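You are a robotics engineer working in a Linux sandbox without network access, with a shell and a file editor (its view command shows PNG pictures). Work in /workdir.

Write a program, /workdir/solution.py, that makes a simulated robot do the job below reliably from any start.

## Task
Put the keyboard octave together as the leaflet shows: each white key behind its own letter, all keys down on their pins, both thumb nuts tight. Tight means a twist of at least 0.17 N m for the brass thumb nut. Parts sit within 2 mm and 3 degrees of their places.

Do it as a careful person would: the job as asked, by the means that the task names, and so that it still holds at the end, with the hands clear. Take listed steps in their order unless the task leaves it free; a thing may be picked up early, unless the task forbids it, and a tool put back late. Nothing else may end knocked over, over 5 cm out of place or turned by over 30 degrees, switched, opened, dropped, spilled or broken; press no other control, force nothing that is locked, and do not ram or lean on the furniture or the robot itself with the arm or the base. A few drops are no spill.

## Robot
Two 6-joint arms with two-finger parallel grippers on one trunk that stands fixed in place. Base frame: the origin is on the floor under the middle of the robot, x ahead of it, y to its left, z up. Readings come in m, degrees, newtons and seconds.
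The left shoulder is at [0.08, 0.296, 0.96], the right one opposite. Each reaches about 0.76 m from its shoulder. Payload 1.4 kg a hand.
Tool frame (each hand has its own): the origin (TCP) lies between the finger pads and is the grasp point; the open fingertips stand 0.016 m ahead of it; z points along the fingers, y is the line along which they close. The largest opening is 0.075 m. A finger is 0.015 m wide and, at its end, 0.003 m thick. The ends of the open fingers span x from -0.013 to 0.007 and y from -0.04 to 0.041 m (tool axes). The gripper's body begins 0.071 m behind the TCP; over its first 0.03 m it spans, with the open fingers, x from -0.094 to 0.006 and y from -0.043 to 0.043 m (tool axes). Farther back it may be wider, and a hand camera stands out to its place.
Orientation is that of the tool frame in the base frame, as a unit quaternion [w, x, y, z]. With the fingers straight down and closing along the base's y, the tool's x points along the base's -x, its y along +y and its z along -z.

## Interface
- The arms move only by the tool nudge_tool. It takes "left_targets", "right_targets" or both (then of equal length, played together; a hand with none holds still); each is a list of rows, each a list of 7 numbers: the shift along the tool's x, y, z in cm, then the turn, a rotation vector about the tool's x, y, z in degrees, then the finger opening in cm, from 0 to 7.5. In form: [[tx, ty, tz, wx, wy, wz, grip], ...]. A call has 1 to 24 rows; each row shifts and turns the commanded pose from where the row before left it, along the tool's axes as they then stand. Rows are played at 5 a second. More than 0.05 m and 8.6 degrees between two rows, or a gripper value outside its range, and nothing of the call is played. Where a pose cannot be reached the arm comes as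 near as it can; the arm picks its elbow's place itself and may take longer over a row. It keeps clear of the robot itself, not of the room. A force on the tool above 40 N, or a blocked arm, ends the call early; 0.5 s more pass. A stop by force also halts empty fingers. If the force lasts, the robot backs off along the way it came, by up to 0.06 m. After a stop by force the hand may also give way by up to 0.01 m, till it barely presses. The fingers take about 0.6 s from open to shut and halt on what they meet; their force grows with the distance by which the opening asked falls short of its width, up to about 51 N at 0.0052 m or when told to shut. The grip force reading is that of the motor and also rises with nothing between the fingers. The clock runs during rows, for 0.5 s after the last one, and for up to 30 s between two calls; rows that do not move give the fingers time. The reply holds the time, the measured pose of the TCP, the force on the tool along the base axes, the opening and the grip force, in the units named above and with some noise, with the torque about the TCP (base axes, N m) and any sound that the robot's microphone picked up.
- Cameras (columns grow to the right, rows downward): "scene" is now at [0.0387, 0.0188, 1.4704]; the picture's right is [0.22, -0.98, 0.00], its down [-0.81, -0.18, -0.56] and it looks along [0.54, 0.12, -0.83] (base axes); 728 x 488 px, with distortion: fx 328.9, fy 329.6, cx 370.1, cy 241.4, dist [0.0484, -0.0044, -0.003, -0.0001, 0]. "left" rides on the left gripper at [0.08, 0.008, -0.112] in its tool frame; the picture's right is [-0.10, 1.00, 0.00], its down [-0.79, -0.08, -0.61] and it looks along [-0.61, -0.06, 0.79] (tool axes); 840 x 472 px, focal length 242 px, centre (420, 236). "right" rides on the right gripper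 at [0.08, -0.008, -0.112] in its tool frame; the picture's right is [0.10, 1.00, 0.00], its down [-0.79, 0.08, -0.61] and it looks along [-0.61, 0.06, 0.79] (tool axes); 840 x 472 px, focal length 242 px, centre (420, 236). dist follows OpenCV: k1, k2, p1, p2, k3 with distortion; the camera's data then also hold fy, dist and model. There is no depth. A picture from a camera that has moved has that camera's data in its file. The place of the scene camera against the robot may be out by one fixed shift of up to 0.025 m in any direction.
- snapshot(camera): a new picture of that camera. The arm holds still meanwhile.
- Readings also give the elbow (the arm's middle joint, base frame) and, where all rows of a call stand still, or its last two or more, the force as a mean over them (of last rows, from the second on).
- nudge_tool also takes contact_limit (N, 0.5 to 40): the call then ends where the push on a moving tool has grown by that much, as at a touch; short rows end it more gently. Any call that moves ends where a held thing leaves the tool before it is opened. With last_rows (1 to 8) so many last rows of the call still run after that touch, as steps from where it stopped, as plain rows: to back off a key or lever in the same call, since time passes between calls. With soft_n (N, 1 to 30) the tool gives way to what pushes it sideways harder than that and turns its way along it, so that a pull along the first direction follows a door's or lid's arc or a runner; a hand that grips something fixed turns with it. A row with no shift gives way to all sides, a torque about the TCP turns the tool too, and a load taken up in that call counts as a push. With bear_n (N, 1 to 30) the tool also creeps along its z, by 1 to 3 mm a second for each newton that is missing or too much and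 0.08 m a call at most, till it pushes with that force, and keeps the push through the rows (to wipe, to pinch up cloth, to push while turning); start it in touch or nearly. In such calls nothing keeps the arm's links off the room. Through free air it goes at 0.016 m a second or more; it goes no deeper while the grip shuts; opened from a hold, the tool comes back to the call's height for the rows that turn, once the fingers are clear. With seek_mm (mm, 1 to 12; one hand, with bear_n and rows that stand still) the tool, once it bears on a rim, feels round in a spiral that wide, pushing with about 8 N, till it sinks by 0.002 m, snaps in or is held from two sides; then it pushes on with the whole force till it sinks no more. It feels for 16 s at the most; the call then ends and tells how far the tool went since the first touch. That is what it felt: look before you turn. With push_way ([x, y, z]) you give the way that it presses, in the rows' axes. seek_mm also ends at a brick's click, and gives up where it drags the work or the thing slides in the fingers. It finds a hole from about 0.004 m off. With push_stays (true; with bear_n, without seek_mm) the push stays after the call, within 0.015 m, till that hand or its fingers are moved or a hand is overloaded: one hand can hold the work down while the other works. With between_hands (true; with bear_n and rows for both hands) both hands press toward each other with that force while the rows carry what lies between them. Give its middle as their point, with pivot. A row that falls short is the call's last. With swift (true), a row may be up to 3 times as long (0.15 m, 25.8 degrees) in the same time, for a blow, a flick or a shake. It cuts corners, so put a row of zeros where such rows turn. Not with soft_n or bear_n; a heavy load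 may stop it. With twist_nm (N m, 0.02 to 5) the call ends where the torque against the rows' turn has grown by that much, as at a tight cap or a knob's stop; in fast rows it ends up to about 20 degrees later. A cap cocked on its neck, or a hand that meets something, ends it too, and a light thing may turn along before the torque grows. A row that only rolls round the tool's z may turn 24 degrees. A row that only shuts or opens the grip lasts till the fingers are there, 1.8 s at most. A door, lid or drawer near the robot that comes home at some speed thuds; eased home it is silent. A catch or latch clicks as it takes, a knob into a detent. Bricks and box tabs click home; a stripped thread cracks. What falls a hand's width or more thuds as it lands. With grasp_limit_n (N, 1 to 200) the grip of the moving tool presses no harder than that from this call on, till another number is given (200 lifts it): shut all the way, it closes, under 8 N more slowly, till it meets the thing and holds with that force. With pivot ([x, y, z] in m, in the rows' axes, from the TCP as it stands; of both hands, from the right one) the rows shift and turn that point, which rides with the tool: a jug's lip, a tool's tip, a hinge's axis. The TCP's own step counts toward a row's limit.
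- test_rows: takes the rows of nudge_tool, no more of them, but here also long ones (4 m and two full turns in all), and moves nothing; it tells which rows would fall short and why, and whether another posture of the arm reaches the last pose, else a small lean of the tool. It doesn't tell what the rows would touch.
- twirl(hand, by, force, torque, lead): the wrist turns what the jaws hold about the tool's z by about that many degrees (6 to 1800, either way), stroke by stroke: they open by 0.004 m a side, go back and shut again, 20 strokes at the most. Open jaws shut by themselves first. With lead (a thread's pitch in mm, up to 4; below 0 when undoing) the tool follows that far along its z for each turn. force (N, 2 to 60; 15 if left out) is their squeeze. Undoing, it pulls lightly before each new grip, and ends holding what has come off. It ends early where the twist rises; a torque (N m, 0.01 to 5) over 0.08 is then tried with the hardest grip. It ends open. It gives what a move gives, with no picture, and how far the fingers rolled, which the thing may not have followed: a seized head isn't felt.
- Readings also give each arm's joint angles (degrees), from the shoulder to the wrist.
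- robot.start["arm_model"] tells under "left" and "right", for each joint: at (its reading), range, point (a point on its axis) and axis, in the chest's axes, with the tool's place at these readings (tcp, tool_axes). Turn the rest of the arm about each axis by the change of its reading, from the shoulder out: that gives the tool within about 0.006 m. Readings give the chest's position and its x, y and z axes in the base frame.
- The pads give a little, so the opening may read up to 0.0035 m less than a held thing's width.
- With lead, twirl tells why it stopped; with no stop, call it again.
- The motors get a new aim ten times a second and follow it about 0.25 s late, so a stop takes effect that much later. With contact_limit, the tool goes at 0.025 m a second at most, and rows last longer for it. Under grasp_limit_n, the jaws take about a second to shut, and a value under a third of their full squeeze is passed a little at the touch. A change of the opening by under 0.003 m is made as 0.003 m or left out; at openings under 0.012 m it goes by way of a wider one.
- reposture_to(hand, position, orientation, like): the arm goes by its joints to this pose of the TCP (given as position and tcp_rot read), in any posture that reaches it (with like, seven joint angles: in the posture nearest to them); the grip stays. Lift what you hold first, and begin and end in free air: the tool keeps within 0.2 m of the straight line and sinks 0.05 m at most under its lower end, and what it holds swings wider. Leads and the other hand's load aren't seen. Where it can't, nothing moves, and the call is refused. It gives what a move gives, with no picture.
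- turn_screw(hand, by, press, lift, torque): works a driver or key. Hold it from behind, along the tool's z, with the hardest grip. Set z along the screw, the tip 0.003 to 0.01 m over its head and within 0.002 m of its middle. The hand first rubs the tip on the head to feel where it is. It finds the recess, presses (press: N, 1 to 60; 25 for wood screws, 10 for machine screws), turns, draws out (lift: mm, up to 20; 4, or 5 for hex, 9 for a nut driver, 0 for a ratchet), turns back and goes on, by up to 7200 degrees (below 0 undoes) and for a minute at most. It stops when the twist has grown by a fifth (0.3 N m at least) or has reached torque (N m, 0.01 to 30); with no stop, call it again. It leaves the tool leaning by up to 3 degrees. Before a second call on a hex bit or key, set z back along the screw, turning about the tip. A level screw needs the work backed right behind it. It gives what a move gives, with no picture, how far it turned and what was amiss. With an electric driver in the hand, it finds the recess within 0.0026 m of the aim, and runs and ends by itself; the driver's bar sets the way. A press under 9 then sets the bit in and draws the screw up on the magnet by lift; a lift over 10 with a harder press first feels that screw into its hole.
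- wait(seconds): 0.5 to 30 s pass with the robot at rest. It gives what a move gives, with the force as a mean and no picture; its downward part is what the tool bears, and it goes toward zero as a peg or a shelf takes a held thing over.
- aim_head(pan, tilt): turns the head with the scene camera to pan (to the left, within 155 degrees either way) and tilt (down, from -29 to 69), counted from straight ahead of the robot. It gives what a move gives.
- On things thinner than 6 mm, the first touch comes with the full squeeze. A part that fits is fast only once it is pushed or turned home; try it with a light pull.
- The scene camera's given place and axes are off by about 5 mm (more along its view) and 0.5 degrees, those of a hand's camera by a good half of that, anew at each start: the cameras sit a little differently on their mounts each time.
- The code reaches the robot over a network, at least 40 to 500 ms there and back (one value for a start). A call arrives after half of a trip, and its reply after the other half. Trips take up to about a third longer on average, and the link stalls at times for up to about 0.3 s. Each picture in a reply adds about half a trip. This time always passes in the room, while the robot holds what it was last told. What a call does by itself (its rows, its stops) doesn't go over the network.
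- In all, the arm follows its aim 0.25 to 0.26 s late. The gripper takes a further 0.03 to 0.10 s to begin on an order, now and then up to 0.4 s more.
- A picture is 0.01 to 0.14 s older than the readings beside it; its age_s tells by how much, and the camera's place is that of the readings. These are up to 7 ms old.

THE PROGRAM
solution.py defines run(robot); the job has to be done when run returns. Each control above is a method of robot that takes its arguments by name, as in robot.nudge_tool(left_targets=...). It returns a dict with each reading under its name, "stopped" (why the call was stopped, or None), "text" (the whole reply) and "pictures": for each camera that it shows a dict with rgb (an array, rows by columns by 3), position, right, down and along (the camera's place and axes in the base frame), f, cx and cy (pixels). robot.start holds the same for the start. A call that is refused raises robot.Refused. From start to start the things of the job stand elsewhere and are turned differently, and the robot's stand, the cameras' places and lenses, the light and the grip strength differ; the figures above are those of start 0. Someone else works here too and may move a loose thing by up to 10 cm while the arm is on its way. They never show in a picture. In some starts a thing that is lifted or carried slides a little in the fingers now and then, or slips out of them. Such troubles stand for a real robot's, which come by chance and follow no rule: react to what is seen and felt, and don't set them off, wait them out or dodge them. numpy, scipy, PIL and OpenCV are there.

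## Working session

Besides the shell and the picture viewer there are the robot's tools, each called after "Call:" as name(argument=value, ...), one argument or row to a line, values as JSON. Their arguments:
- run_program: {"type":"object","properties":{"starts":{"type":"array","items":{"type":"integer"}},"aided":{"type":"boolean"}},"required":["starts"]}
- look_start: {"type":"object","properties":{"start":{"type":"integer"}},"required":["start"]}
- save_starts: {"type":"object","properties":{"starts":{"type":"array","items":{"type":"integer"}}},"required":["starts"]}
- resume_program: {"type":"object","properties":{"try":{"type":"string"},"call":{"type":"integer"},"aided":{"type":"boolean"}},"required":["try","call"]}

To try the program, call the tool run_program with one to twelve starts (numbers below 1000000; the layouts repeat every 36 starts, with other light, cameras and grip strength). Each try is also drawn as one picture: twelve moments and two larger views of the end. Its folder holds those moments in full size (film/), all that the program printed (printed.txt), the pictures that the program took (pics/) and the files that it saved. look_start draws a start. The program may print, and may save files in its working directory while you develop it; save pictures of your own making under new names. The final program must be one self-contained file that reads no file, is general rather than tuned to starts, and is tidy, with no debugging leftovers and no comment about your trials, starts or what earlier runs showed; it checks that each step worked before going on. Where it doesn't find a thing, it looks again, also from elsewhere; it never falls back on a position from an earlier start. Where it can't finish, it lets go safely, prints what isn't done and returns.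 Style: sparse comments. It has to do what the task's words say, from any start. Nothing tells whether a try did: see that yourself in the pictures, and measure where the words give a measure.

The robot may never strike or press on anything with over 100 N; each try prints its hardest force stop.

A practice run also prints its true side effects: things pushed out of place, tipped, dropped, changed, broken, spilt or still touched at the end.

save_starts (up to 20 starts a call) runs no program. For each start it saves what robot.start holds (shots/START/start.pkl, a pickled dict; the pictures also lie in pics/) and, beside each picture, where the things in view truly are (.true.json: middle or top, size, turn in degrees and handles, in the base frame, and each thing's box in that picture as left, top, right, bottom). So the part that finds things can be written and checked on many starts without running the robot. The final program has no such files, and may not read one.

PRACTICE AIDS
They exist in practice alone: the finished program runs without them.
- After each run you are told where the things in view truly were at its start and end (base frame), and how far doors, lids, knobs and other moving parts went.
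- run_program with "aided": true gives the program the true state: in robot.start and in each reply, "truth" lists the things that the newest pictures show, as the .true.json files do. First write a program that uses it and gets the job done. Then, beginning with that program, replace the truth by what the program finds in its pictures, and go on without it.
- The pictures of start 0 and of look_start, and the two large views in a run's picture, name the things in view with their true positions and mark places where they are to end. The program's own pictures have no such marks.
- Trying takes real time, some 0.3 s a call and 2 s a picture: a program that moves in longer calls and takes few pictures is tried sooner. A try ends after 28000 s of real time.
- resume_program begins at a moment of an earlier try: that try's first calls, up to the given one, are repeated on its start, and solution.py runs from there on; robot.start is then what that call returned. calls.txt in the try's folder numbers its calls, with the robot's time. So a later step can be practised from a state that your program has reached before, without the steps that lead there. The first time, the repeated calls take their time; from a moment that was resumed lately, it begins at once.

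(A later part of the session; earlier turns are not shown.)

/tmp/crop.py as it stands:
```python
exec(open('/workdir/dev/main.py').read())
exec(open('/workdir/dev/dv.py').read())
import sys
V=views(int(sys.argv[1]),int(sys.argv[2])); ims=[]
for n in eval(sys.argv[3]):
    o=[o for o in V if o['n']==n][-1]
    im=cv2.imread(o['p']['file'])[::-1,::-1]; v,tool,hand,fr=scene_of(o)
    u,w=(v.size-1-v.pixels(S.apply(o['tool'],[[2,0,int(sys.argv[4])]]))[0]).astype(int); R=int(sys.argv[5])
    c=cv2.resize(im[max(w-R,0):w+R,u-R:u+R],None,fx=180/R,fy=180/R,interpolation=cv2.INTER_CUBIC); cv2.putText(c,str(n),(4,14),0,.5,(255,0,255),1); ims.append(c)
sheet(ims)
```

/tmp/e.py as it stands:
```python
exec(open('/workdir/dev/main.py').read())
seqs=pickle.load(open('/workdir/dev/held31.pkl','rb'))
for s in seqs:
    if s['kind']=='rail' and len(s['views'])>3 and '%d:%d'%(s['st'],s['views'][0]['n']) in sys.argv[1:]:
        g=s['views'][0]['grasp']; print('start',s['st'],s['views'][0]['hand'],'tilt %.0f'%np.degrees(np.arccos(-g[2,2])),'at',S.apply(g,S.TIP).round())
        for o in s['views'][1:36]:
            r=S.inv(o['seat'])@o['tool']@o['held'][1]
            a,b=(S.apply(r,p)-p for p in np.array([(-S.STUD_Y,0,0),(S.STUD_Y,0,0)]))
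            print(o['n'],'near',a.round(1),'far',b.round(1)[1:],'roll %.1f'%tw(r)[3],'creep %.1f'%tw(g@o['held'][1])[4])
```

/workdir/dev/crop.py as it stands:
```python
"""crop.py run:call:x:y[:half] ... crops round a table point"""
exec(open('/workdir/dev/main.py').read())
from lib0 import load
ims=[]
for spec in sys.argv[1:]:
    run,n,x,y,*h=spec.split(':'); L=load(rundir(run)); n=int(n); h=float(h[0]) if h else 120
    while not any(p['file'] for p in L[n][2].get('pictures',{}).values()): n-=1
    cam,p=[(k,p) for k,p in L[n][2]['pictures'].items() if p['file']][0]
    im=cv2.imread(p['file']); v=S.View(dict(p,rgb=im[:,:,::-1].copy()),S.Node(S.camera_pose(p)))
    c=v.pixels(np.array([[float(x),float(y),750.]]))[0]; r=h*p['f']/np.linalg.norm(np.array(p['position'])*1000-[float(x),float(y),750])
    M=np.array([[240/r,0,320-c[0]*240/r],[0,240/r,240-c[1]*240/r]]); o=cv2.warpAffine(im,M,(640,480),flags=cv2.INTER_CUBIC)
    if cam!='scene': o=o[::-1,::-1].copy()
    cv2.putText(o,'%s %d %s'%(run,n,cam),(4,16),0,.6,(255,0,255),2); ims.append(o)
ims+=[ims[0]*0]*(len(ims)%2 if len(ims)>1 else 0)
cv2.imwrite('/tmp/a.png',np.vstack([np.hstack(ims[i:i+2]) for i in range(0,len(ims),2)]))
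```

```bash
cd /workdir; python /tmp/e.py 19:874 14:719 18:759 20:702
```

```text
start 14 right tilt 28 at [-55.   0.   4.]
721 near [-0.9 -2.7 45. ] far [-2.3 53.4] roll -0.3 creep -0.0
726 near [-0.8 -0.9 29.7] far [-1.5 39.2] roll -0.1 creep 0.2
729 near [-0.2 -1.1 29.4] far [-1.7 39.6] roll -0.1 creep 0.2
731 near [ 0.5 -0.7 29.4] far [-1.5 40.1] roll -0.2 creep 0.2
736 near [ 1.3  0.4 25. ] far [-1.4 38.6] roll 0.2 creep -0.9
738 near [ 0.  -0.6 20.4] far [-2.5 34.1] roll 0.1 creep -1.9
745 near [ 0.6  0.  19.9] far [ 0.3 33.7] roll 0.1 creep -1.8
747 near [-1.   0.8 20.2] far [-0.4 21. ] roll 0.1 creep -1.9
749 near [-0.1 -0.8 13.4] far [-1.  17.2] roll -0.2 creep -2.3
751 near [ 0.7 -0.6 12.4] far [-0.9 17.4] roll -0.2 creep -3.7
753 near [-0.1 -0.5 13.1] far [-0.6 15.5] roll -0.3 creep -4.3
755 near [-0.  -0.7 13.1] far [-0.8 18. ] roll -0.2 creep -5.7
757 near [-0.1 -0.6 13.3] far [-0.4 16.4] roll -0.3 creep -6.1
759 near [-1.1 -0.6 16.2] far [-0.6 15.9] roll -0.1 creep -6.1
761 near [-0.3 -0.1 16.3] far [ 0.1 16.7] roll 0.1 creep -6.1
763 near [ 0.1 -0.2 13.1] far [-0.1 15.9] roll -0.0 creep -6.7
765 near [-0.3 -0.4 13.5] far [-0.6 15.6] roll -0.4 creep -7.1
767 near [-0.4 -0.2 13.7] far [-0.4 13.8] roll -0.6 creep -7.7
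769 near [-0.1 -0.4 13.5] far [-0.5 16.7] roll 0.0 creep -8.4
771 near [-0.2 -0.3 13.5] far [-0.5 14.5] roll -0.3 creep -8.7
773 near [-0.1 -0.2 15.3] far [-0.1 16. ] roll 0.4 creep -8.9
775 near [ 0.3 -0.3 12.9] far [-0.3 15.2] roll -0.3 creep -9.3
777 near [ 0.3 -0.6 13. ] far [-0.2 14.5] roll -0.2 creep -9.7
779 near [ 0.1 -0.8 13.4] far [ 0.2 14.4] roll -0.8 creep -10.4
781 near [ 0.2 -1.  13.2] far [ 1.  16.3] roll -0.2 creep -11.1
783 near [ 0.4 -0.8 13. ] far [-0.3 15.4] roll -0.4 creep -11.6
785 near [-0.9 -0.7 15.3] far [-0.6 16. ] roll 0.2 creep -11.9
787 near [-0.3 -0.3 15.1] far [-0.  17.3] roll 0.2 creep -12.2
789 near [-0.2 -0.8 13.2] far [-0.7 16.4] roll -0.0 creep -12.4
791 near [ 0.7 -1.  12.8] far [-0.5 14.6] roll -0.3 creep -13.2
793 near [ 0.5 -0.7 12.9] far [-0.2 14.8] roll -0.7 creep -13.9
795 near [-0.8  0.4  6.9] far [-0.2  8.1] roll 0.2 creep -14.4
798 near [-1.   0.6  1.6] far [-0.2  3.1] roll 0.3 creep -14.7
start 18 left tilt 20 at [-55.   0.   4.]
761 near [-0.9  0.5 40.7] far [ 0.1 50.3] roll -0.1 creep -0.6
769 near [-1.1  1.4 29.3] far [ 2.  39.2] roll -0.0 creep -0.9
774 near [ 0.6  0.4 28.9] far [ 0.5 40.5] roll -0.0 creep -0.9
777 near [-0.6  0.5 19.8] far [ 0.9 30.2] roll -0.1 creep -0.9
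779 near [-1.   0.4 21.3] far [ 0.3 20.7] roll 0.0 creep -0.9
781 near [-0.7  0.6 12.4] far [ 0.6 12.3] roll 0.1 creep -1.0
783 near [ 0.3  0.5 12.5] far [0.8 8.9] roll 0.1 creep -0.3
785 near [ 0.4  0.4 12.3] far [ 1.  10.4] roll 0.4 creep 0.7
787 near [ 0.6  0.5 13.7] far [ 0.8 13.3] roll 0.4 creep 0.9
789 near [ 0.4  0.5 12.4] far [ 0.9 11.5] roll 0.2 creep 1.3
791 near [ 0.4  0.6 16.1] far [ 0.4 14.5] roll -0.1 creep 1.4
793 near [ 0.3  0.6 12.5] far [ 0.7 10.1] roll 0.2 creep 1.8
795 near [ 0.3  0.6 12.6] far [ 0.9 11.8] roll 0.1 creep 2.6
797 near [-0.1  0.4  7.8] far [0.5 5.6] roll 0.1 creep 3.1
800 near [-0.3  0.6  2.5] far [0.3 1.1] roll 0.2 creep 3.5
start 19 right tilt 20 at [-55.   0.   4.]
876 near [-2.   2.5 39. ] far [ 3.6 48.1] roll 0.6 creep -2.0
881 near [-0.4 -0.9 29.4] far [-0.8 38.1] roll 0.2 creep -1.4
883 near [-0.  -0.9 29.7] far [-0.6 38. ] roll 0.2 creep -1.0
887 near [-0.6  1.1 16.2] far [ 0.7 24.4] roll 0.5 creep -1.2
892 near [-1.7 -0.  19.8] far [-0.7 27. ] roll -0.2 creep -1.1
899 near [-0.8 -0.6 22.2] far [-0.4 31.5] roll 0.0 creep -1.0
901 near [-0.9 -0.5 22.2] far [-0.7 21.4] roll 0.1 creep -1.1
903 near [-0.7 -0.5 14.8] far [-0.8 14.6] roll -0.0 creep -1.2
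905 near [-0.7 -0.4 13.9] far [-0.8 15.6] roll -0.2 creep -1.5
907 near [-0.6 -0.4 13.9] far [-0.7 14.8] roll -0.2 creep -2.1
909 near [-0.7 -0.4 14.1] far [-0.8 15. ] roll -0.2 creep -2.7
911 near [-0.5 -0.4 14.1] far [-0.8 15.2] roll -0.2 creep -3.3
913 near [-0.4 -0.4 18.1] far [-0.9 19.3] roll 0.2 creep -3.6
916 near [-0.4 -0.5 16.8] far [-0.3 18.2] roll 0.5 creep -3.7
918 near [-0.5 -0.4 14. ] far [-0.8 16. ] roll -0.0 creep -4.1
920 near [-0.6 -0.5 14.1] far [-0.9 15.3] roll -0.1 creep -4.6
922 near [-0.4 -0.4 13.8] far [-0.7 15.1] roll -0.0 creep -5.3
924 near [-0.4 -0.4 14. ] far [-0.7 15.5] roll -0.1 creep -5.8
926 near [-0.3 -0.4 13.8] far [-0.6 15.9] roll -0.3 creep -6.5
928 near [-0.4 -0.3 17. ] far [-0.8 18.4] roll -0.2 creep -6.6
930 near [-0.4 -0.4 14.2] far [-0.9 16.8] roll -0.2 creep -7.0
932 near [-0.4 -0.3 13.8] far [-0.7 16.3] roll -0.3 creep -7.8
934 near [-0.4 -0.2 13.7] far [-0.5 16. ] roll -0.3 creep -8.4
936 near [-0.3 -0.3 13.6] far [ 0.8 15.3] roll -0.2 creep -9.3
938 near [-0.4 -0.4 14. ] far [-0.4 15.1] roll -0.3 creep -9.8
940 near [-0.4 -0.3 17.2] far [-0.7 18.9] roll -0.1 creep -10.1
942 near [-0.4 -0.4 13.9] far [-0.9 16.2] roll -0.1 creep -10.4
944 near [-0.2 -0.4 13.8] far [-0.8 15.8] roll -0.4 creep -11.3
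946 near [-0.3 -0.3 14. ] far [-1. 16.] roll -0.3 creep -11.9
948 near [-0.3 -0.3 14. ] far [-0.9 15.6] roll -0.2 creep -12.5
950 near [-0.4 -0.4 14.2] far [-1.1 15.5] roll -0.3 creep -13.1
952 near [-0.3 -0.3 17.5] far [-1.1 18.9] roll 0.1 creep -13.3
954 near [ 0.1 -0.2 13.6] far [-0.3 15.5] roll 0.0 creep -13.6
956 near [-0.4 -0.4 14.3] far [ 0.4 15.4] roll -0.4 creep -14.1
958 near [-0.  -0.1 13.6] far [ 0.4 14.7] roll -0.2 creep -14.6
start 20 left tilt 28 at [-55.   0.   4.]
704 near [-5.8 -0.2 39.7] far [ 1.4 50.2] roll 0.2 creep -0.3
710 near [ 2.1  0.4 29.3] far [ 0.5 44.7] roll -0.5 creep -0.8
712 near [-1.6  1.3 30.3] far [ 1.1 41.1] roll -0.3 creep -0.1
718 near [ 2.3  0.2 27.4] far [ 0.8 43.3] roll -0.6 creep -0.8
721 near [-1.   0.8 27.5] far [ 1.  38.5] roll -0.4 creep -0.3
727 near [ 1.7  0.9 28.8] far [ 0.4 44.3] roll -0.1 creep -0.7
732 near [-1.3  0.7 20.1] far [ 0.6 30.6] roll -0.3 creep -0.6
739 near [ 1.3 -1.1 20.6] far [-0.8 36.7] roll -0.7 creep -1.3
746 near [-0.  -0.2 19.8] far [ 0.4 34.3] roll -0.4 creep -1.4
753 near [ 0.1  0.4 22.5] far [ 0.5 36.6] roll -0.2 creep -1.4
755 near [-1.2  0.3 20. ] far [-0. 19.] roll -0.1 creep -0.7
757 near [-1.5  0.6 13.1] far [ 0.7 11.9] roll 0.1 creep -0.4
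759 near [ 0.1  0.6 12.5] far [0.8 7.3] roll 0.2 creep 1.2
761 near [-0.2  0.5 12.6] far [ 0.8 11.3] roll 0.3 creep 1.5
763 near [-0.9 -0.   5.8] far [-0.7  4.3] roll 0.1 creep 1.9
765 near [-0.2  0.2  3. ] far [0.4 5.2] roll 0.1 creep 1.5
```

```bash
cd /workdir; awk '$1>=676 && $1<=836' runs/031_start19/trace.txt | cut -c1-110 | sed 's/ held.*//; s/  */ /g' | paste - - 
```

```text
 678 988 pick= open 25.8 score 0.94 in hand [-0.99 -0.12 -0.12 0.01 0.06 -0.34]	 678 988 thread cheek
 680 993 sight= [-0.87 3.2 64.02 -0.19 -0.03 0.29] fr 0.86	 683 997 sight= [-1.69 1.67 50.68 0.45 -0.09 0.36] fr 0.89
 690 1004 sight= [ 2.03 -0.84 51.17 -0.24 -1. -0.1 ] fr 0.87	 696 1010 sight= [ 0.62 1.02 49.74 0.18 -0.53 0.06] fr 0.87
 702 1016 sight= [ 0.37 -0.36 49.54 -0.11 -0.62 -0.01] fr 0.89	 711 1024 sight= [ 1.34 0.21 50.53 -0.01 -0.89 -0.02] fr 0.88
 714 1030 dip= False [ 0.14 -0.52 45.87 -0.34 -0.49 0. ]	 714 1030 work_down 42.3
 716 1032 sight= [ 0.7 -0.25 46.78 -0.3 -0.6 -0.02] fr 0.86	 718 1037 sight= [ 1.93 1.78 46.98 1. -0.43 0.28] fr 0.87
 720 1042 sight= [-0.67 0.51 46.13 -0.24 -0.55 -0.23] fr 0.88	 722 1047 sight= [-1.41 -0.36 42.01 0.23 0.48 0.34] fr 0.86
 722 1047 work_down= True	 722 1047 seat 
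 722 1047 work_down 28.3	 724 1050 sight= [-0.83 -0.28 34.78 0.22 -0.03 0.14] fr 0.86
 726 1056 sight= [-0.75 -0.24 34.73 -0.19 -0.08 0.25] fr 0.84	 728 1061 sight= [-0.79 -0.12 34.65 -0.04 -0.25 -0.07] fr 0.86
 730 1067 sight= [-0.84 0.06 34.82 0.07 0.12 0.27] fr 0.86	 732 1073 sight= [-0.75 0.1 34.66 0.3 0.27 0.39] fr 0.87
 732 1073 work_down= False	 734 1075 sight= [-0.82 -1.14 34.79 0.05 0.16 0.05] fr 0.87
 738 1079 sight= [-0.82 0.4 36.84 0.6 0.07 0.06] fr 0.86	 743 1084 sight= [-0.8 0.3 36.95 0.53 0.04 0.08] fr 0.86
 743 1084 work_down 28.3	 745 1088 sight= [-1.44 0.97 35.26 0.39 0.08 0.08] fr 0.87
 747 1093 sight= [-0.71 0.17 34.79 -0.15 -0.19 0.32] fr 0.87	 749 1098 sight= [-0.93 0.4 34.78 0.06 -0.5 -0.21] fr 0.86
 751 1104 sight= [-0.9 0.26 34.75 0.26 0.06 0.34] fr 0.86	 753 1110 sight= [-1.52 1.12 35.42 0.52 0.14 0.35] fr 0.88
 753 1110 work_down= False	 755 1112 sight= [-0.89 -1.11 35.45 -0.11 0.23 0.19] fr 0.87
 760 1117 sight= [-0.86 0.12 36.02 0.24 0.27 0.11] fr 0.87	 765 1121 sight= [-0.86 -0.71 36.14 0.16 -0.09 0.07] fr 0.87
 765 1121 work_down 28.3	 767 1125 sight= [-0.82 -0.28 34.76 0.19 -0.07 0.11] fr 0.86
 769 1130 sight= [-0.74 0.19 34.71 -0.29 -0.38 0.23] fr 0.85	 771 1135 sight= [-0.84 0.32 34.69 -0.26 -0.21 -0.05] fr 0.87
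 773 1141 sight= [-0.96 0.29 34.74 0.23 0.34 0.36] fr 0.86	 775 1147 sight= [-0.92 0.46 34.87 0.36 0.33 0.2 ] fr 0.87
 775 1147 work_down= False	 777 1150 sight= [-0.82 -0.06 39.84 0.11 0.51 0.12] fr 0.88
 782 1154 sight= [-0.95 -0.43 38.23 -0.13 0.47 0.02] fr 0.88	 787 1160 sight= [-0.86 -0.09 36.79 -0.36 0.61 0.02] fr 0.88
 787 1160 work_down 28.3	 789 1162 sight= [-0.84 0.2 34.76 -0.15 0.17 0.06] fr 0.87
 791 1167 sight= [-0.82 0.39 34.82 -0.22 0.04 0.43] fr 0.87	 793 1172 sight= [-0.73 0.34 34.75 0. -0.34 0.01] fr 0.85
 795 1178 sight= [-0.89 0.38 34.8 0.28 0.21 0.31] fr 0.85	 797 1184 sight= [-0.88 0.52 35.01 0.31 -0. 0.12] fr 0.84
 797 1184 work_down= False	 799 1187 sight= [-0.84 0.36 41.29 0.05 0.31 0.07] fr 0.89
 804 1192 sight= [-0.93 0.29 39.9 -0.34 0.32 0.07] fr 0.87	 809 1197 sight= [-0.85 0.1 37.68 -0.51 0.18 0.04] fr 0.88
 809 1197 work_down 28.3	 811 1200 sight= [-1.5 0.24 29.22 -0.32 0.1 0.13] fr 0.86
 811 1200 work_down= True	 813 1202 sight= [-0.66 -1.1 20.19 -0.31 0.4 -0.95] fr 0.85
 815 1204 sight= [-0.56 -0.77 20.26 -0.37 0.38 -0.7 ] fr 0.87	 815 1204 work_down 12.5
 817 1208 sight= [-0.78 -1.07 12.92 -0.24 -0. -0.49] fr 0.87	 817 1208 work_down= True
 818 1210 lower= True [-0.9 -1.04 7.59 -0.35 0.11 -0.49]	 819 1210 sight= [-1.34 -0.82 7.44 -0.31 0.32 -0.32] fr 0.88
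 822 1216 carry= None real 2132	 824 1217 sight= fr 0.87
 824 1217 inspect= [ 0.03 -0.03 0.01 0.01 0.04 -0.05] 0.92	 824 1217 checkpoint 824 4
 824 1217 carry cheek(584,-355,9)0.59 right cost 0.7 tilt 28 at [-33. 0. 13.] -> None	 826 1222 locate= 0.84/122 fix [-0.55 0.05 -2.1 ] yaw 9.6
 828 1224 locate= 0.94/147 fix [ 0.34 0.28 -3.14] yaw 9.5	 836 1234 pick= open 25.8 score 0.91 in hand [-0.03 -0.01 -0.32 0.01 -0.19 0.26]
 836 1234 thread cheek	
```

```bash
cd /workdir; awk '$1>=290 && $1<=345' runs/031_start11/trace.txt | cut -c1-200 | head -30; awk '$1>=918 && $1<=960' runs/031_start14/trace.txt | cut -c1-160 | head -24; python dev/crop.py 31.11:306:645:-8:110 31.11:313:645:-8:100 31.14:937:708:-216:60 31.14:945:708:-216:40; cat shots/0/pics/*scene*.true.json | head -c 900
```

```text
 291  498    locate= 1.00/88 fix [-0.63 -0.96  0.77] yaw -12.2
 293  500    locate= 0.96/145 fix [-1.1  -1.01  0.04] yaw -12.2
 300  510   pick= open 11.0 score 0.93 in hand [-0.5   0.05  0.45  0.07  0.07  0.03]
 300  510   thread A
 301  514    STOPPED stopped in row 10 (left hand): the held thing left the tool; the commanded pose is now the measured one
 302  515   thread RAISED Stopped('the left arm stopped (stopped in row 10 (left hand): the held thing left the tool; the commanded pose is now the measured one)')
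 302  515  carry RAISED Stopped('the left arm stopped (stopped in row 10 (left hand): the held thing left the tool; the commanded pose is now the measured one)')
 312  554  survey= frame [457.66 -47.87   2.5 ] 0.88 B(459,231,-3)0.00 black(460,-302,3)0.37 black(457,-252,2)0.36 black(570,-337,-1)0.34 black(487,-422,-8)0.34 black(457,-219,0)0.28 rail(374,-313,89)
 312  554  scan ['A']
 322  591  scan= B(459,231,-3)0.00 black(460,-302,3)0.37 black(457,-252,2)0.36 black(570,-337,-1)0.34 black(487,-422,-8)0.34 black(457,-219,0)0.28 rail(374,-313,89)0.56 cheek(616,-211,0)0.49 cheek(666
 331  632  survey= frame [457.72 -47.83   2.49] 0.88 B(460,231,-3)0.00 black(460,-302,2)0.38 black(457,-252,2)0.34 black(487,-422,-7)0.33 black(570,-336,-2)0.32 black(457,-219,0)0.30 rail(374,-313,89)
 331  632  scan ['A']
 918 1778  survey= frame [457.71  25.37  -0.82] 0.86 nut(708,-230,0)0.49 missing []
 918 1778  checkpoint 918 1
 918 1778  carry nut(708,-230,0)0.49 right cost 1.7 tilt 42 at [-1.  0.  4.] -> None
 921 1787    locate= 1.00/55 fix [-0.5   2.39 -0.8 ] yaw -0.6
 923 1790    locate= 0.98/56 fix [ 0.17  4.18 -1.26] yaw -0.6
 931 1804    STOPPED stopped in row 7 (right hand): the held thing left the tool; the commanded pose is now the measured one
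 932 1805   pick RAISED Stopped('the right arm stopped (stopped in row 7 (right hand): the held thing left the tool; the commanded pose is now the measured one)
 932 1805  carry RAISED Stopped('the right arm stopped (stopped in row 7 (right hand): the held thing left the tool; the commanded pose is now the measured one)
 937 1818  survey= frame [457.71  25.36  -0.81] 0.86 nut(710,-216,0)0.14 missing []
 937 1818  carry nut(710,-216,0)0.14 right cost 2.1 tilt 36 at [-2.  0.  4.] -> None
 940 1826    locate= 0.74/53 fix [-12.04   0.48   1.23] yaw 0.6
 940 1826   pick RAISED Trouble("the right arm can't reach along its way")
 940 1826  carry RAISED Trouble("the right arm can't reach along its way")
 945 1840  survey= frame [457.71  25.36  -0.82] 0.87 nut(709,-216,1)0.14 missing []
 945 1840  carry nut(709,-216,1)0.14 right cost 2.1 tilt 47 at [-0.  0.  4.] -> None
 948 1849    locate= 0.69/55 fix [-4.39 -0.6   0.16] yaw 1.0
 950 1852    locate= 0.76/54 fix [-11.47  -3.29   0.99] yaw 1.0
 952 1857   pick RAISED Mislaid('the thumb nut is not between the fingers')
 952 1857  carry RAISED Mislaid('the thumb nut is not between the fingers')
 957 1870  survey= frame [457.71  25.36  -0.81] 0.87 nut(709,-212,0)0.13 missing []
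 957 1870  carry nut(709,-212,0)0.13 right cost 4.7 tilt 42 at [-1.  0.  4.] -> None
 960 1879    locate= 0.63/56 fix [-10.79  -0.45  -2.4 ] yaw -0.8
{"time_s": 0.0, "things": [{"name": "red dot key", "centre": [0.486, 0.339, 0.748], "size": [0.022, 0.15, 0.016], "yaw": -93.0, "tilt": 0, "foot_top_z": [0.74, 0.756], "box": [270, 211, 296, 260]}, {"name": "orange dot key", "centre": [0.681, 0.434, 0.748], "size": [0.022, 0.15, 0.016], "yaw": -81.0, "tilt": 0, "foot_top_z": [0.74, 0.756], "box": [281, 158, 289, 168]}, {"name": "yellow dot key", "centre": [0.511, 0.456, 0.748], "size": [0.022, 0.15, 0.016], "yaw": -101.0, "tilt": 0, "foot_top_z": [0.74, 0.756], "box": [231, 233, 242, 243]}, {"name": "green dot key", "centre": [0.462, 0.292, 0.748], "size": [0.023, 0.15, 0.016], "yaw": -90.0, "tilt": 0, "foot_top_z": [0.74, 0.756], "box": [286, 220, 311, 271]}, {"name": "teal dot key", "centre": [0.682, 0.342, 0.748], "size": [0.022, 0.15, 0.016], "yaw": -85.0, "tilt": 0, "foot_top_z": [0.74, 0.756], "box": [305, 162, 317, 186]}, {"name":
```

View /tmp/a.png

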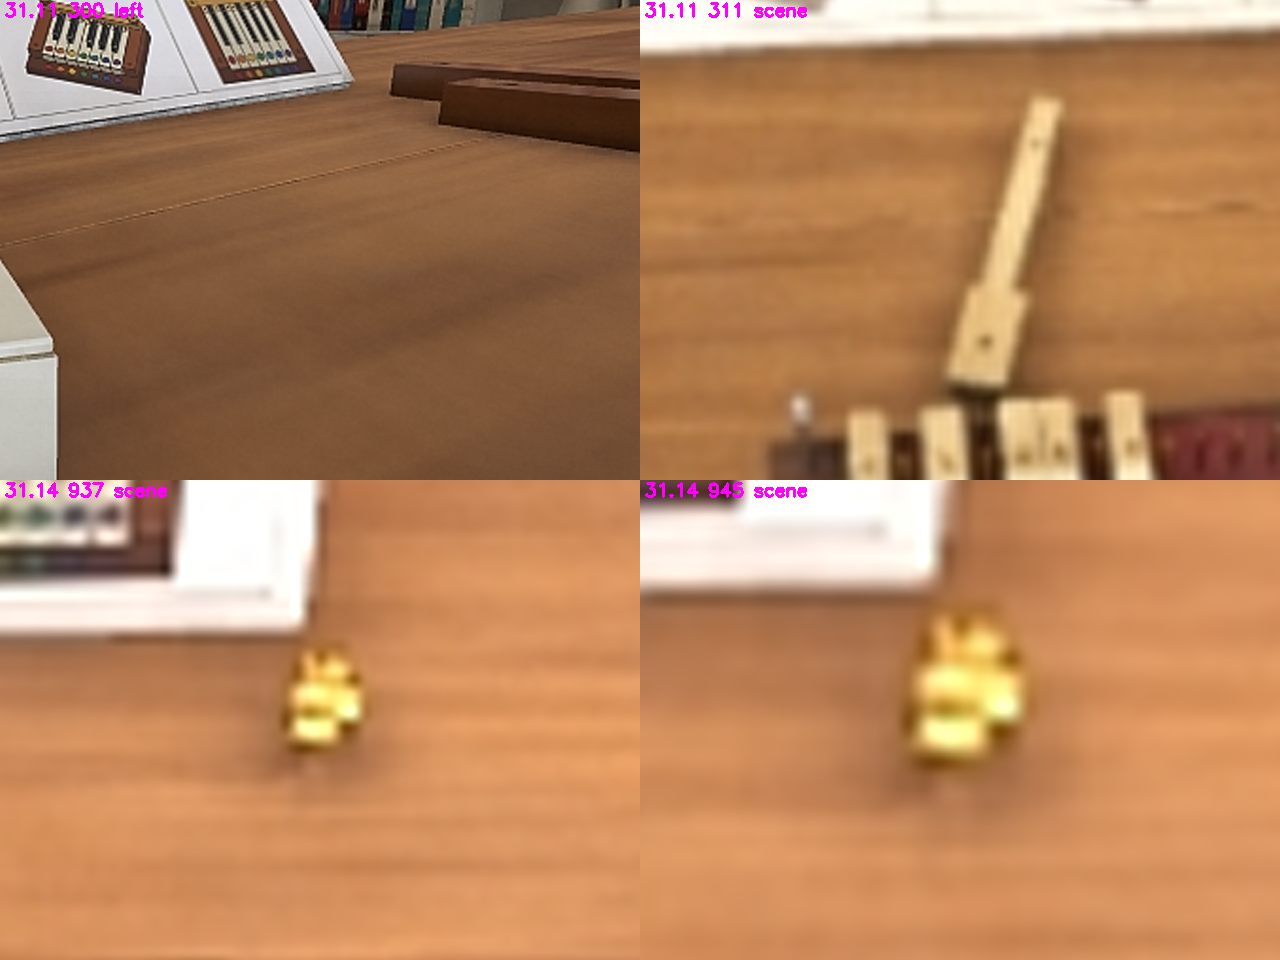

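```bash
cd /workdir; wc -l src/*.py; cat solution.py; cat src/a_geo.py src/b_shapes.py
```

```text
   174 src/a_geo.py
   126 src/b_shapes.py
   266 src/c_vis.py
    92 src/d_kin.py
   263 src/e_arm.py
   110 src/f_see.py
   250 src/g_plan.py
   258 src/h_map.py
   712 src/j_job.py
  2251 total
exec(open('/workdir/dev/main.py').read())
def run(robot): main(robot)
"""Assembles the keyboard octave. Lengths are in mm and poses are 4 x 4 matrices unless a name says otherwise."""
from contextlib import suppress

import cv2
import numpy as np
from scipy.optimize import linear_sum_assignment
from scipy.spatial import ConvexHull, cKDTree
from scipy.spatial.transform import Rotation

TABLE = 740.0
EYE = np.eye(4)
UP = np.array([0.0, 0.0, 1.0])


class Trouble(Exception):
    """A step did not work."""


# ---------------------------------------------------------------- geometry

def rot(vector):
    return cv2.Rodrigues(np.asarray(vector, float))[0]


def rotvec(matrix):
    return Rotation.from_matrix(matrix).as_rotvec()


def pose(place=(0, 0, 0), axes=None):
    out = np.eye(4)
    out[:3, 3] = place
    if axes is not None:
        out[:3, :3] = axes
    return out


def shift(x=0.0, y=0.0, z=0.0):
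    return pose((x, y, z))


def turn(x=0.0, y=0.0, z=0.0):
    return pose(axes=rot(np.radians([x, y, z])))


def inv(t):
    return np.linalg.inv(t)


def about(point, t):
    return shift(*point) @ t @ shift(*np.negative(point))


def apply(t, points):
    return np.asarray(points, float) @ t[:3, :3].T + t[:3, 3]


def twist(t):
    return np.r_[t[:3, 3], rotvec(t[:3, :3])]


def untwist(v):
    return pose(v[:3], rot(v[3:]))


def unit(v):
    return v / np.maximum(np.linalg.norm(v, axis=-1, keepdims=True), 1e-9)


def heading(t):
    return np.degrees(np.arctan2(t[1, 0], t[0, 0]))


def wrap(angle):
    return (angle + 180.0) % 360.0 - 180.0


def angle_of(t):
    return np.degrees(np.linalg.norm(rotvec(t[:3, :3])))


def spread(mm, degrees):
    return np.r_[np.ones(3) * mm, np.radians(np.ones(3) * degrees)]


class Shape:
    """Convex solids that hide things, and the edges that show in a picture."""

    def __init__(self, step=2.5):
        self.step = step
        self.solids, self.corners, self.rods = [], [], []
        self.points, self.tangents, self.lines = np.zeros((0, 3)), np.zeros((0, 3)), np.zeros(0, int)

    def add_edge(self, points, tangents):
        number = self.lines[-1] + 1 if len(self.lines) else 0
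        self.points = np.vstack([self.points, points])
        self.tangents = np.vstack([self.tangents, np.broadcast_to(tangents, points.shape)])
        self.lines = np.r_[self.lines, np.full(len(points), number)]

    def drop(self, unwanted):
        self.points, self.tangents, self.lines = self.points[~unwanted], self.tangents[~unwanted], self.lines[~unwanted]

    def line(self, a, b):
        a, b = np.array(a, float), np.array(b, float)
        count = max(1, int(np.linalg.norm(b - a) / self.step + 0.013))
        self.add_edge(a + np.outer((np.arange(count) + 1.0) / (count + 1), b - a), unit(b - a))

    def loop(self, corners):
        for a, b in zip(corners, np.roll(corners, -1, axis=0)):
            self.line(a, b)

    def ring(self, x, y, z, radius, count=16):
        a = np.arange(count) * 2 * np.pi / count
        self.add_edge(np.c_[x + radius * np.cos(a), y + radius * np.sin(a), np.full(count, z)],
                      np.c_[-np.sin(a), np.cos(a), 0 * a])

    def solid(self, corners):
        corners = np.array(corners, float)
        planes = ConvexHull(corners).equations
        self.solids.append(planes[np.unique(planes.round(4), axis=0, return_index=True)[1]])
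        self.corners.append(corners)

    def block(self, x0, x1, y0, y1, z0, z1):
        self.solid([(x, y, z) for x in (x0, x1) for y in (y0, y1) for z in (z0, z1)])

    def outline(self, corners, z0, z1, foot=True):
        self.loop([(x, y, z1) for x, y in corners])
        if foot:
            self.loop([(x, y, z0) for x, y in corners])
            for x, y in corners:
                self.line((x, y, z0), (x, y, z1))

    def box(self, x0, x1, y0, y1, z0, z1, foot=True):
        self.block(x0, x1, y0, y1, z0, z1)
        self.outline([(x0, y0), (x1, y0), (x1, y1), (x0, y1)], z0, z1, foot)

    def rod(self, x, y, z0, z1, radius, sides=0):
        count = max(2, int((z1 - z0) / self.step + 0.013))
        self.rods += [(x, y, z0 + (z1 - z0) * (i + 0.5) / count, radius) for i in range(count)]
        if sides:
            a = np.arange(sides) * 2 * np.pi / sides
            self.solid([(x + radius * np.cos(b), y + radius * np.sin(b), z) for b in a for z in (z0, z1)])

    def join(self, other, place):
        for line in np.unique(other.lines):
            self.add_edge(apply(place, other.points[other.lines == line]), other.tangents[other.lines == line] @ place[:3, :3].T)
        for corners in other.corners:
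            self.solid(apply(place, corners))
        self.rods += [(*apply(place, rod[:3]), rod[3]) for rod in other.rods]

    def edges(self, eye):
        """Edge points, their directions and line numbers as seen from eye."""
        if not self.rods:
            return self.points, self.tangents, self.lines
        rods = np.array(self.rods)
        way = eye[:2] - rods[:, :2]
        sine = rods[:, 3:] / np.linalg.norm(way, axis=1, keepdims=True)
        way = unit(way)
        across = way[:, ::-1] * [-1, 1] * np.sqrt(np.maximum(1 - sine ** 2, 0))
        sides = [np.c_[rods[:, :2] + rods[:, 3:] * (way * sine + s * across), rods[:, 2]] for s in (1, -1)]
        number = 1000 + 2 * np.cumsum(np.r_[0, np.abs(np.diff(rods[:, [0, 1, 3]], axis=0)).sum(1) > 1e-6])
        return (np.vstack([self.points] + sides), np.vstack([self.tangents, np.tile(UP, (2 * len(rods), 1))]),
                np.r_[self.lines, number, number + 1])

    def hides(self, eye, points, margin):
        hidden = np.zeros(len(points), bool)
        rays = points - eye
        for planes in self.solids:
            height = planes[:, :3] @ eye + planes[:, 3] - margin
            rate = rays @ planes[:, :3].T
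            cut = -height / np.where(np.abs(rate) < 1e-9, 1e-9, rate)
            enter = np.where(rate <= -1e-9, cut, 0.0).max(1)
            leave = np.where(rate > -1e-9, cut, 1.0).min(1)
            hidden |= np.maximum(enter, 0.0) < np.minimum(leave, 1.0)
        return hidden


# ---------------------------------------------------------------- the parts
# x runs to the back of the keyboard and y to its left. A part's origin lies under its rear hole.

LETTERS = "CDEFGAB"
PITCH = 23.6
BOARD, FELT = 20.9, 24.9
PIN_X, PIN_TOP, GUIDE_TOP = 58.85, 48.3, 34.5
DOT_X = -106.15
STUD_X, STUD_Y, STUD_TOP, SHANK_TOP = 75.2, 97.8, 68.2, 55.2
DOWEL_X, DOWEL_TOP = -45.4, 38.0
WHITE_Y = [75.74, 47.2, 18.66, 4.94, -22.07, -48.73, -75.74]
BLACK_Y = [62.07, 32.33, -8.73, -35.4, -62.07]
TAILS = [12.73, 15.1, 12.73, 12.73, 12.06, 12.06, 12.73]
CHEEK_TOP = BOARD + 21.4
RAIL_TOP = CHEEK_TOP + 12.0


def head_y(i):
    return (3 - i) * PITCH - WHITE_Y[i]


def frame_shape():
    s = Shape()
    s.box(-90.2, 90.2, -114, 114, 4, BOARD)
    for x0, x1 in ((-57.25, -35.7), (-6.95, 10.5), (49.5, 80.9)):
        s.box(x0, x1, -82.1, 82.1, BOARD, FELT)
    for i in range(7):
        s.ring(-78.5, (3 - i) * PITCH, BOARD, 7.5, 20)
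    for y in WHITE_Y + BLACK_Y:
        s.rod(PIN_X, y, FELT + 2, PIN_TOP - 2.5, 1.2)
    for side in (1, -1):
        s.rod(DOWEL_X, side * STUD_Y, BOARD + 1, DOWEL_TOP - 3, 3.0, 8)
        s.rod(STUD_X, side * STUD_Y, BOARD + 1, STUD_TOP - 3.5, 3.0, 8)
    return s


def white_shape(i):
    s, t, y = Shape(), TAILS[i] / 2, head_y(i)
    s.block(-78.7, 26.25, -t, t, 0, 16)
    s.block(-124.5, -78.15, y - 11.27, y + 11.27, 0, 16)
    outline = [(26.25, -t), (26.25, t), (-78.15, t), (-78.15, y + 11.27), (-124.5, y + 11.27), (-124.5, y - 11.27),
               (-78.15, y - 11.27), (-78.15, -t)]
    s.outline([(x, v) for x, v in outline if x != -78.15 or abs(y + np.sign(v) * (11.27 - t)) > 1], 0, 16)
    s.line((-8.2, -t, 16), (-8.2, t, 16))
    s.ring(0, 0, 16, 2.05, 8)
    s.ring(DOT_X, y, 16, 7.86, 20)
    return s


def black_shape():
    s = Shape()
    s.box(-76.5, 26.25, -6.25, 6.25, 0, 16.05)
    s.drop((s.points[:, 0] < -76) & (s.points[:, 2] > 16))
    foot, top = ([(a, -5.17, z), (b, -5.17, z), (b, 5.17, z), (a, 5.17, z)] for a, b, z in ((-75.8, -3, 16), (-71.55, -7.5, 27.8)))
    s.solid(foot + top)
    s.loop(top)
    for a, b in zip(foot, top):
        s.line(a, b)
    return s


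def cheek_shape():
    s = Shape()
    s.box(-135.55, 15.1, -13.38, 13.38, 0, CHEEK_TOP - BOARD)
    for x in (0, DOWEL_X - STUD_X):
        s.ring(x, 0, CHEEK_TOP - BOARD, 3.5, 24)
    return s


def rail_shape():
    """Its origin lies under its middle, and x runs along it."""
    s = Shape()
    s.box(-111.1, 111.1, -8.88, 8.88, 0, 12)
    for x in (STUD_Y, -STUD_Y):
        s.ring(x, 0, 12, 3.67, 24)
    return s


def nut_shape():
    """Only the knurled disc shows. It stands on a narrow hub."""
    s = Shape(2.0)
    s.rod(0, 0, 4, 14, 11.75, 24)
    s.ring(0, 0, 14, 11.9, 36)
    s.ring(0, 0, 4, 11.9, 36)
    s.ring(0, 0, 14, 2.95, 12)
    return s


def finger_shape(side):
    """In the tool's axes, with the pad at y = 0."""
    s = Shape(2.0)
    at = lambda x, y, z: (x, side * y, z)
    s.line(at(6.2, 3.03, 15.2), at(6.3, 7.7, -11.45))
    s.line(at(6.3, 7.7, -11.45), at(6.61, 20.16, -41.94))
    s.line(at(-7.73, -0.38, 13.02), at(-45.0, 1.9, -29.15))
    s.line(at(5.08, 0.32, 17.15), at(-7.73, -0.38, 13.02))
    s.line(at(5.08, 1.92, 17.15), at(5.08, 0.12, 17.15))
    return s


def hand_shape(opening):
    s = Shape()
    for side in (1, -1):
        at = lambda x, y, z: (x, side * (opening / 2 + y), z)
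        waist = [at(6.3, 1, -11.5), at(6.3, 7.7, -11.5), at(-29.5, 1, -11.5), at(-29.5, 7.7, -11.5)]
        s.solid(waist + [at(6, 0, 17), at(6, 2.7, 17), at(-7.7, -0.3, 13), at(-7.7, 3.2, 13)])
        s.solid(waist + [at(7, 2, -62), at(7, 23, -48), at(7, 24, -62), at(-74, 3, -62), at(-74, 24, -62)])
    s.block(-94, 12, -43 - opening / 4, 43 + opening / 4, -101, -57)
    s.block(-80, -8, -34, 34, -200, -101)
    return s


def leaflet_shape():
    s = Shape(6.0)
    card = [(0, -212, 0), (0, 212, 0), (151, 212, 261), (151, -212, 261)]
    s.loop(card)
    s.solid(card + [(230, -212, 0), (230, 212, 0)])
    return s


SHAPES = {"black": black_shape(), "cheek": cheek_shape(), "rail": rail_shape(), "nut": nut_shape(),
          "frame": frame_shape(), "leaflet": leaflet_shape(), **{k: white_shape(i) for i, k in enumerate(LETTERS)}}
LIKENESS = {"cheek": [EYE, shift(DOWEL_X - STUD_X) @ turn(z=180)], "rail": [EYE, turn(z=180)],
            "nut": [turn(z=a) for a in range(0, 360, 20)]}
```

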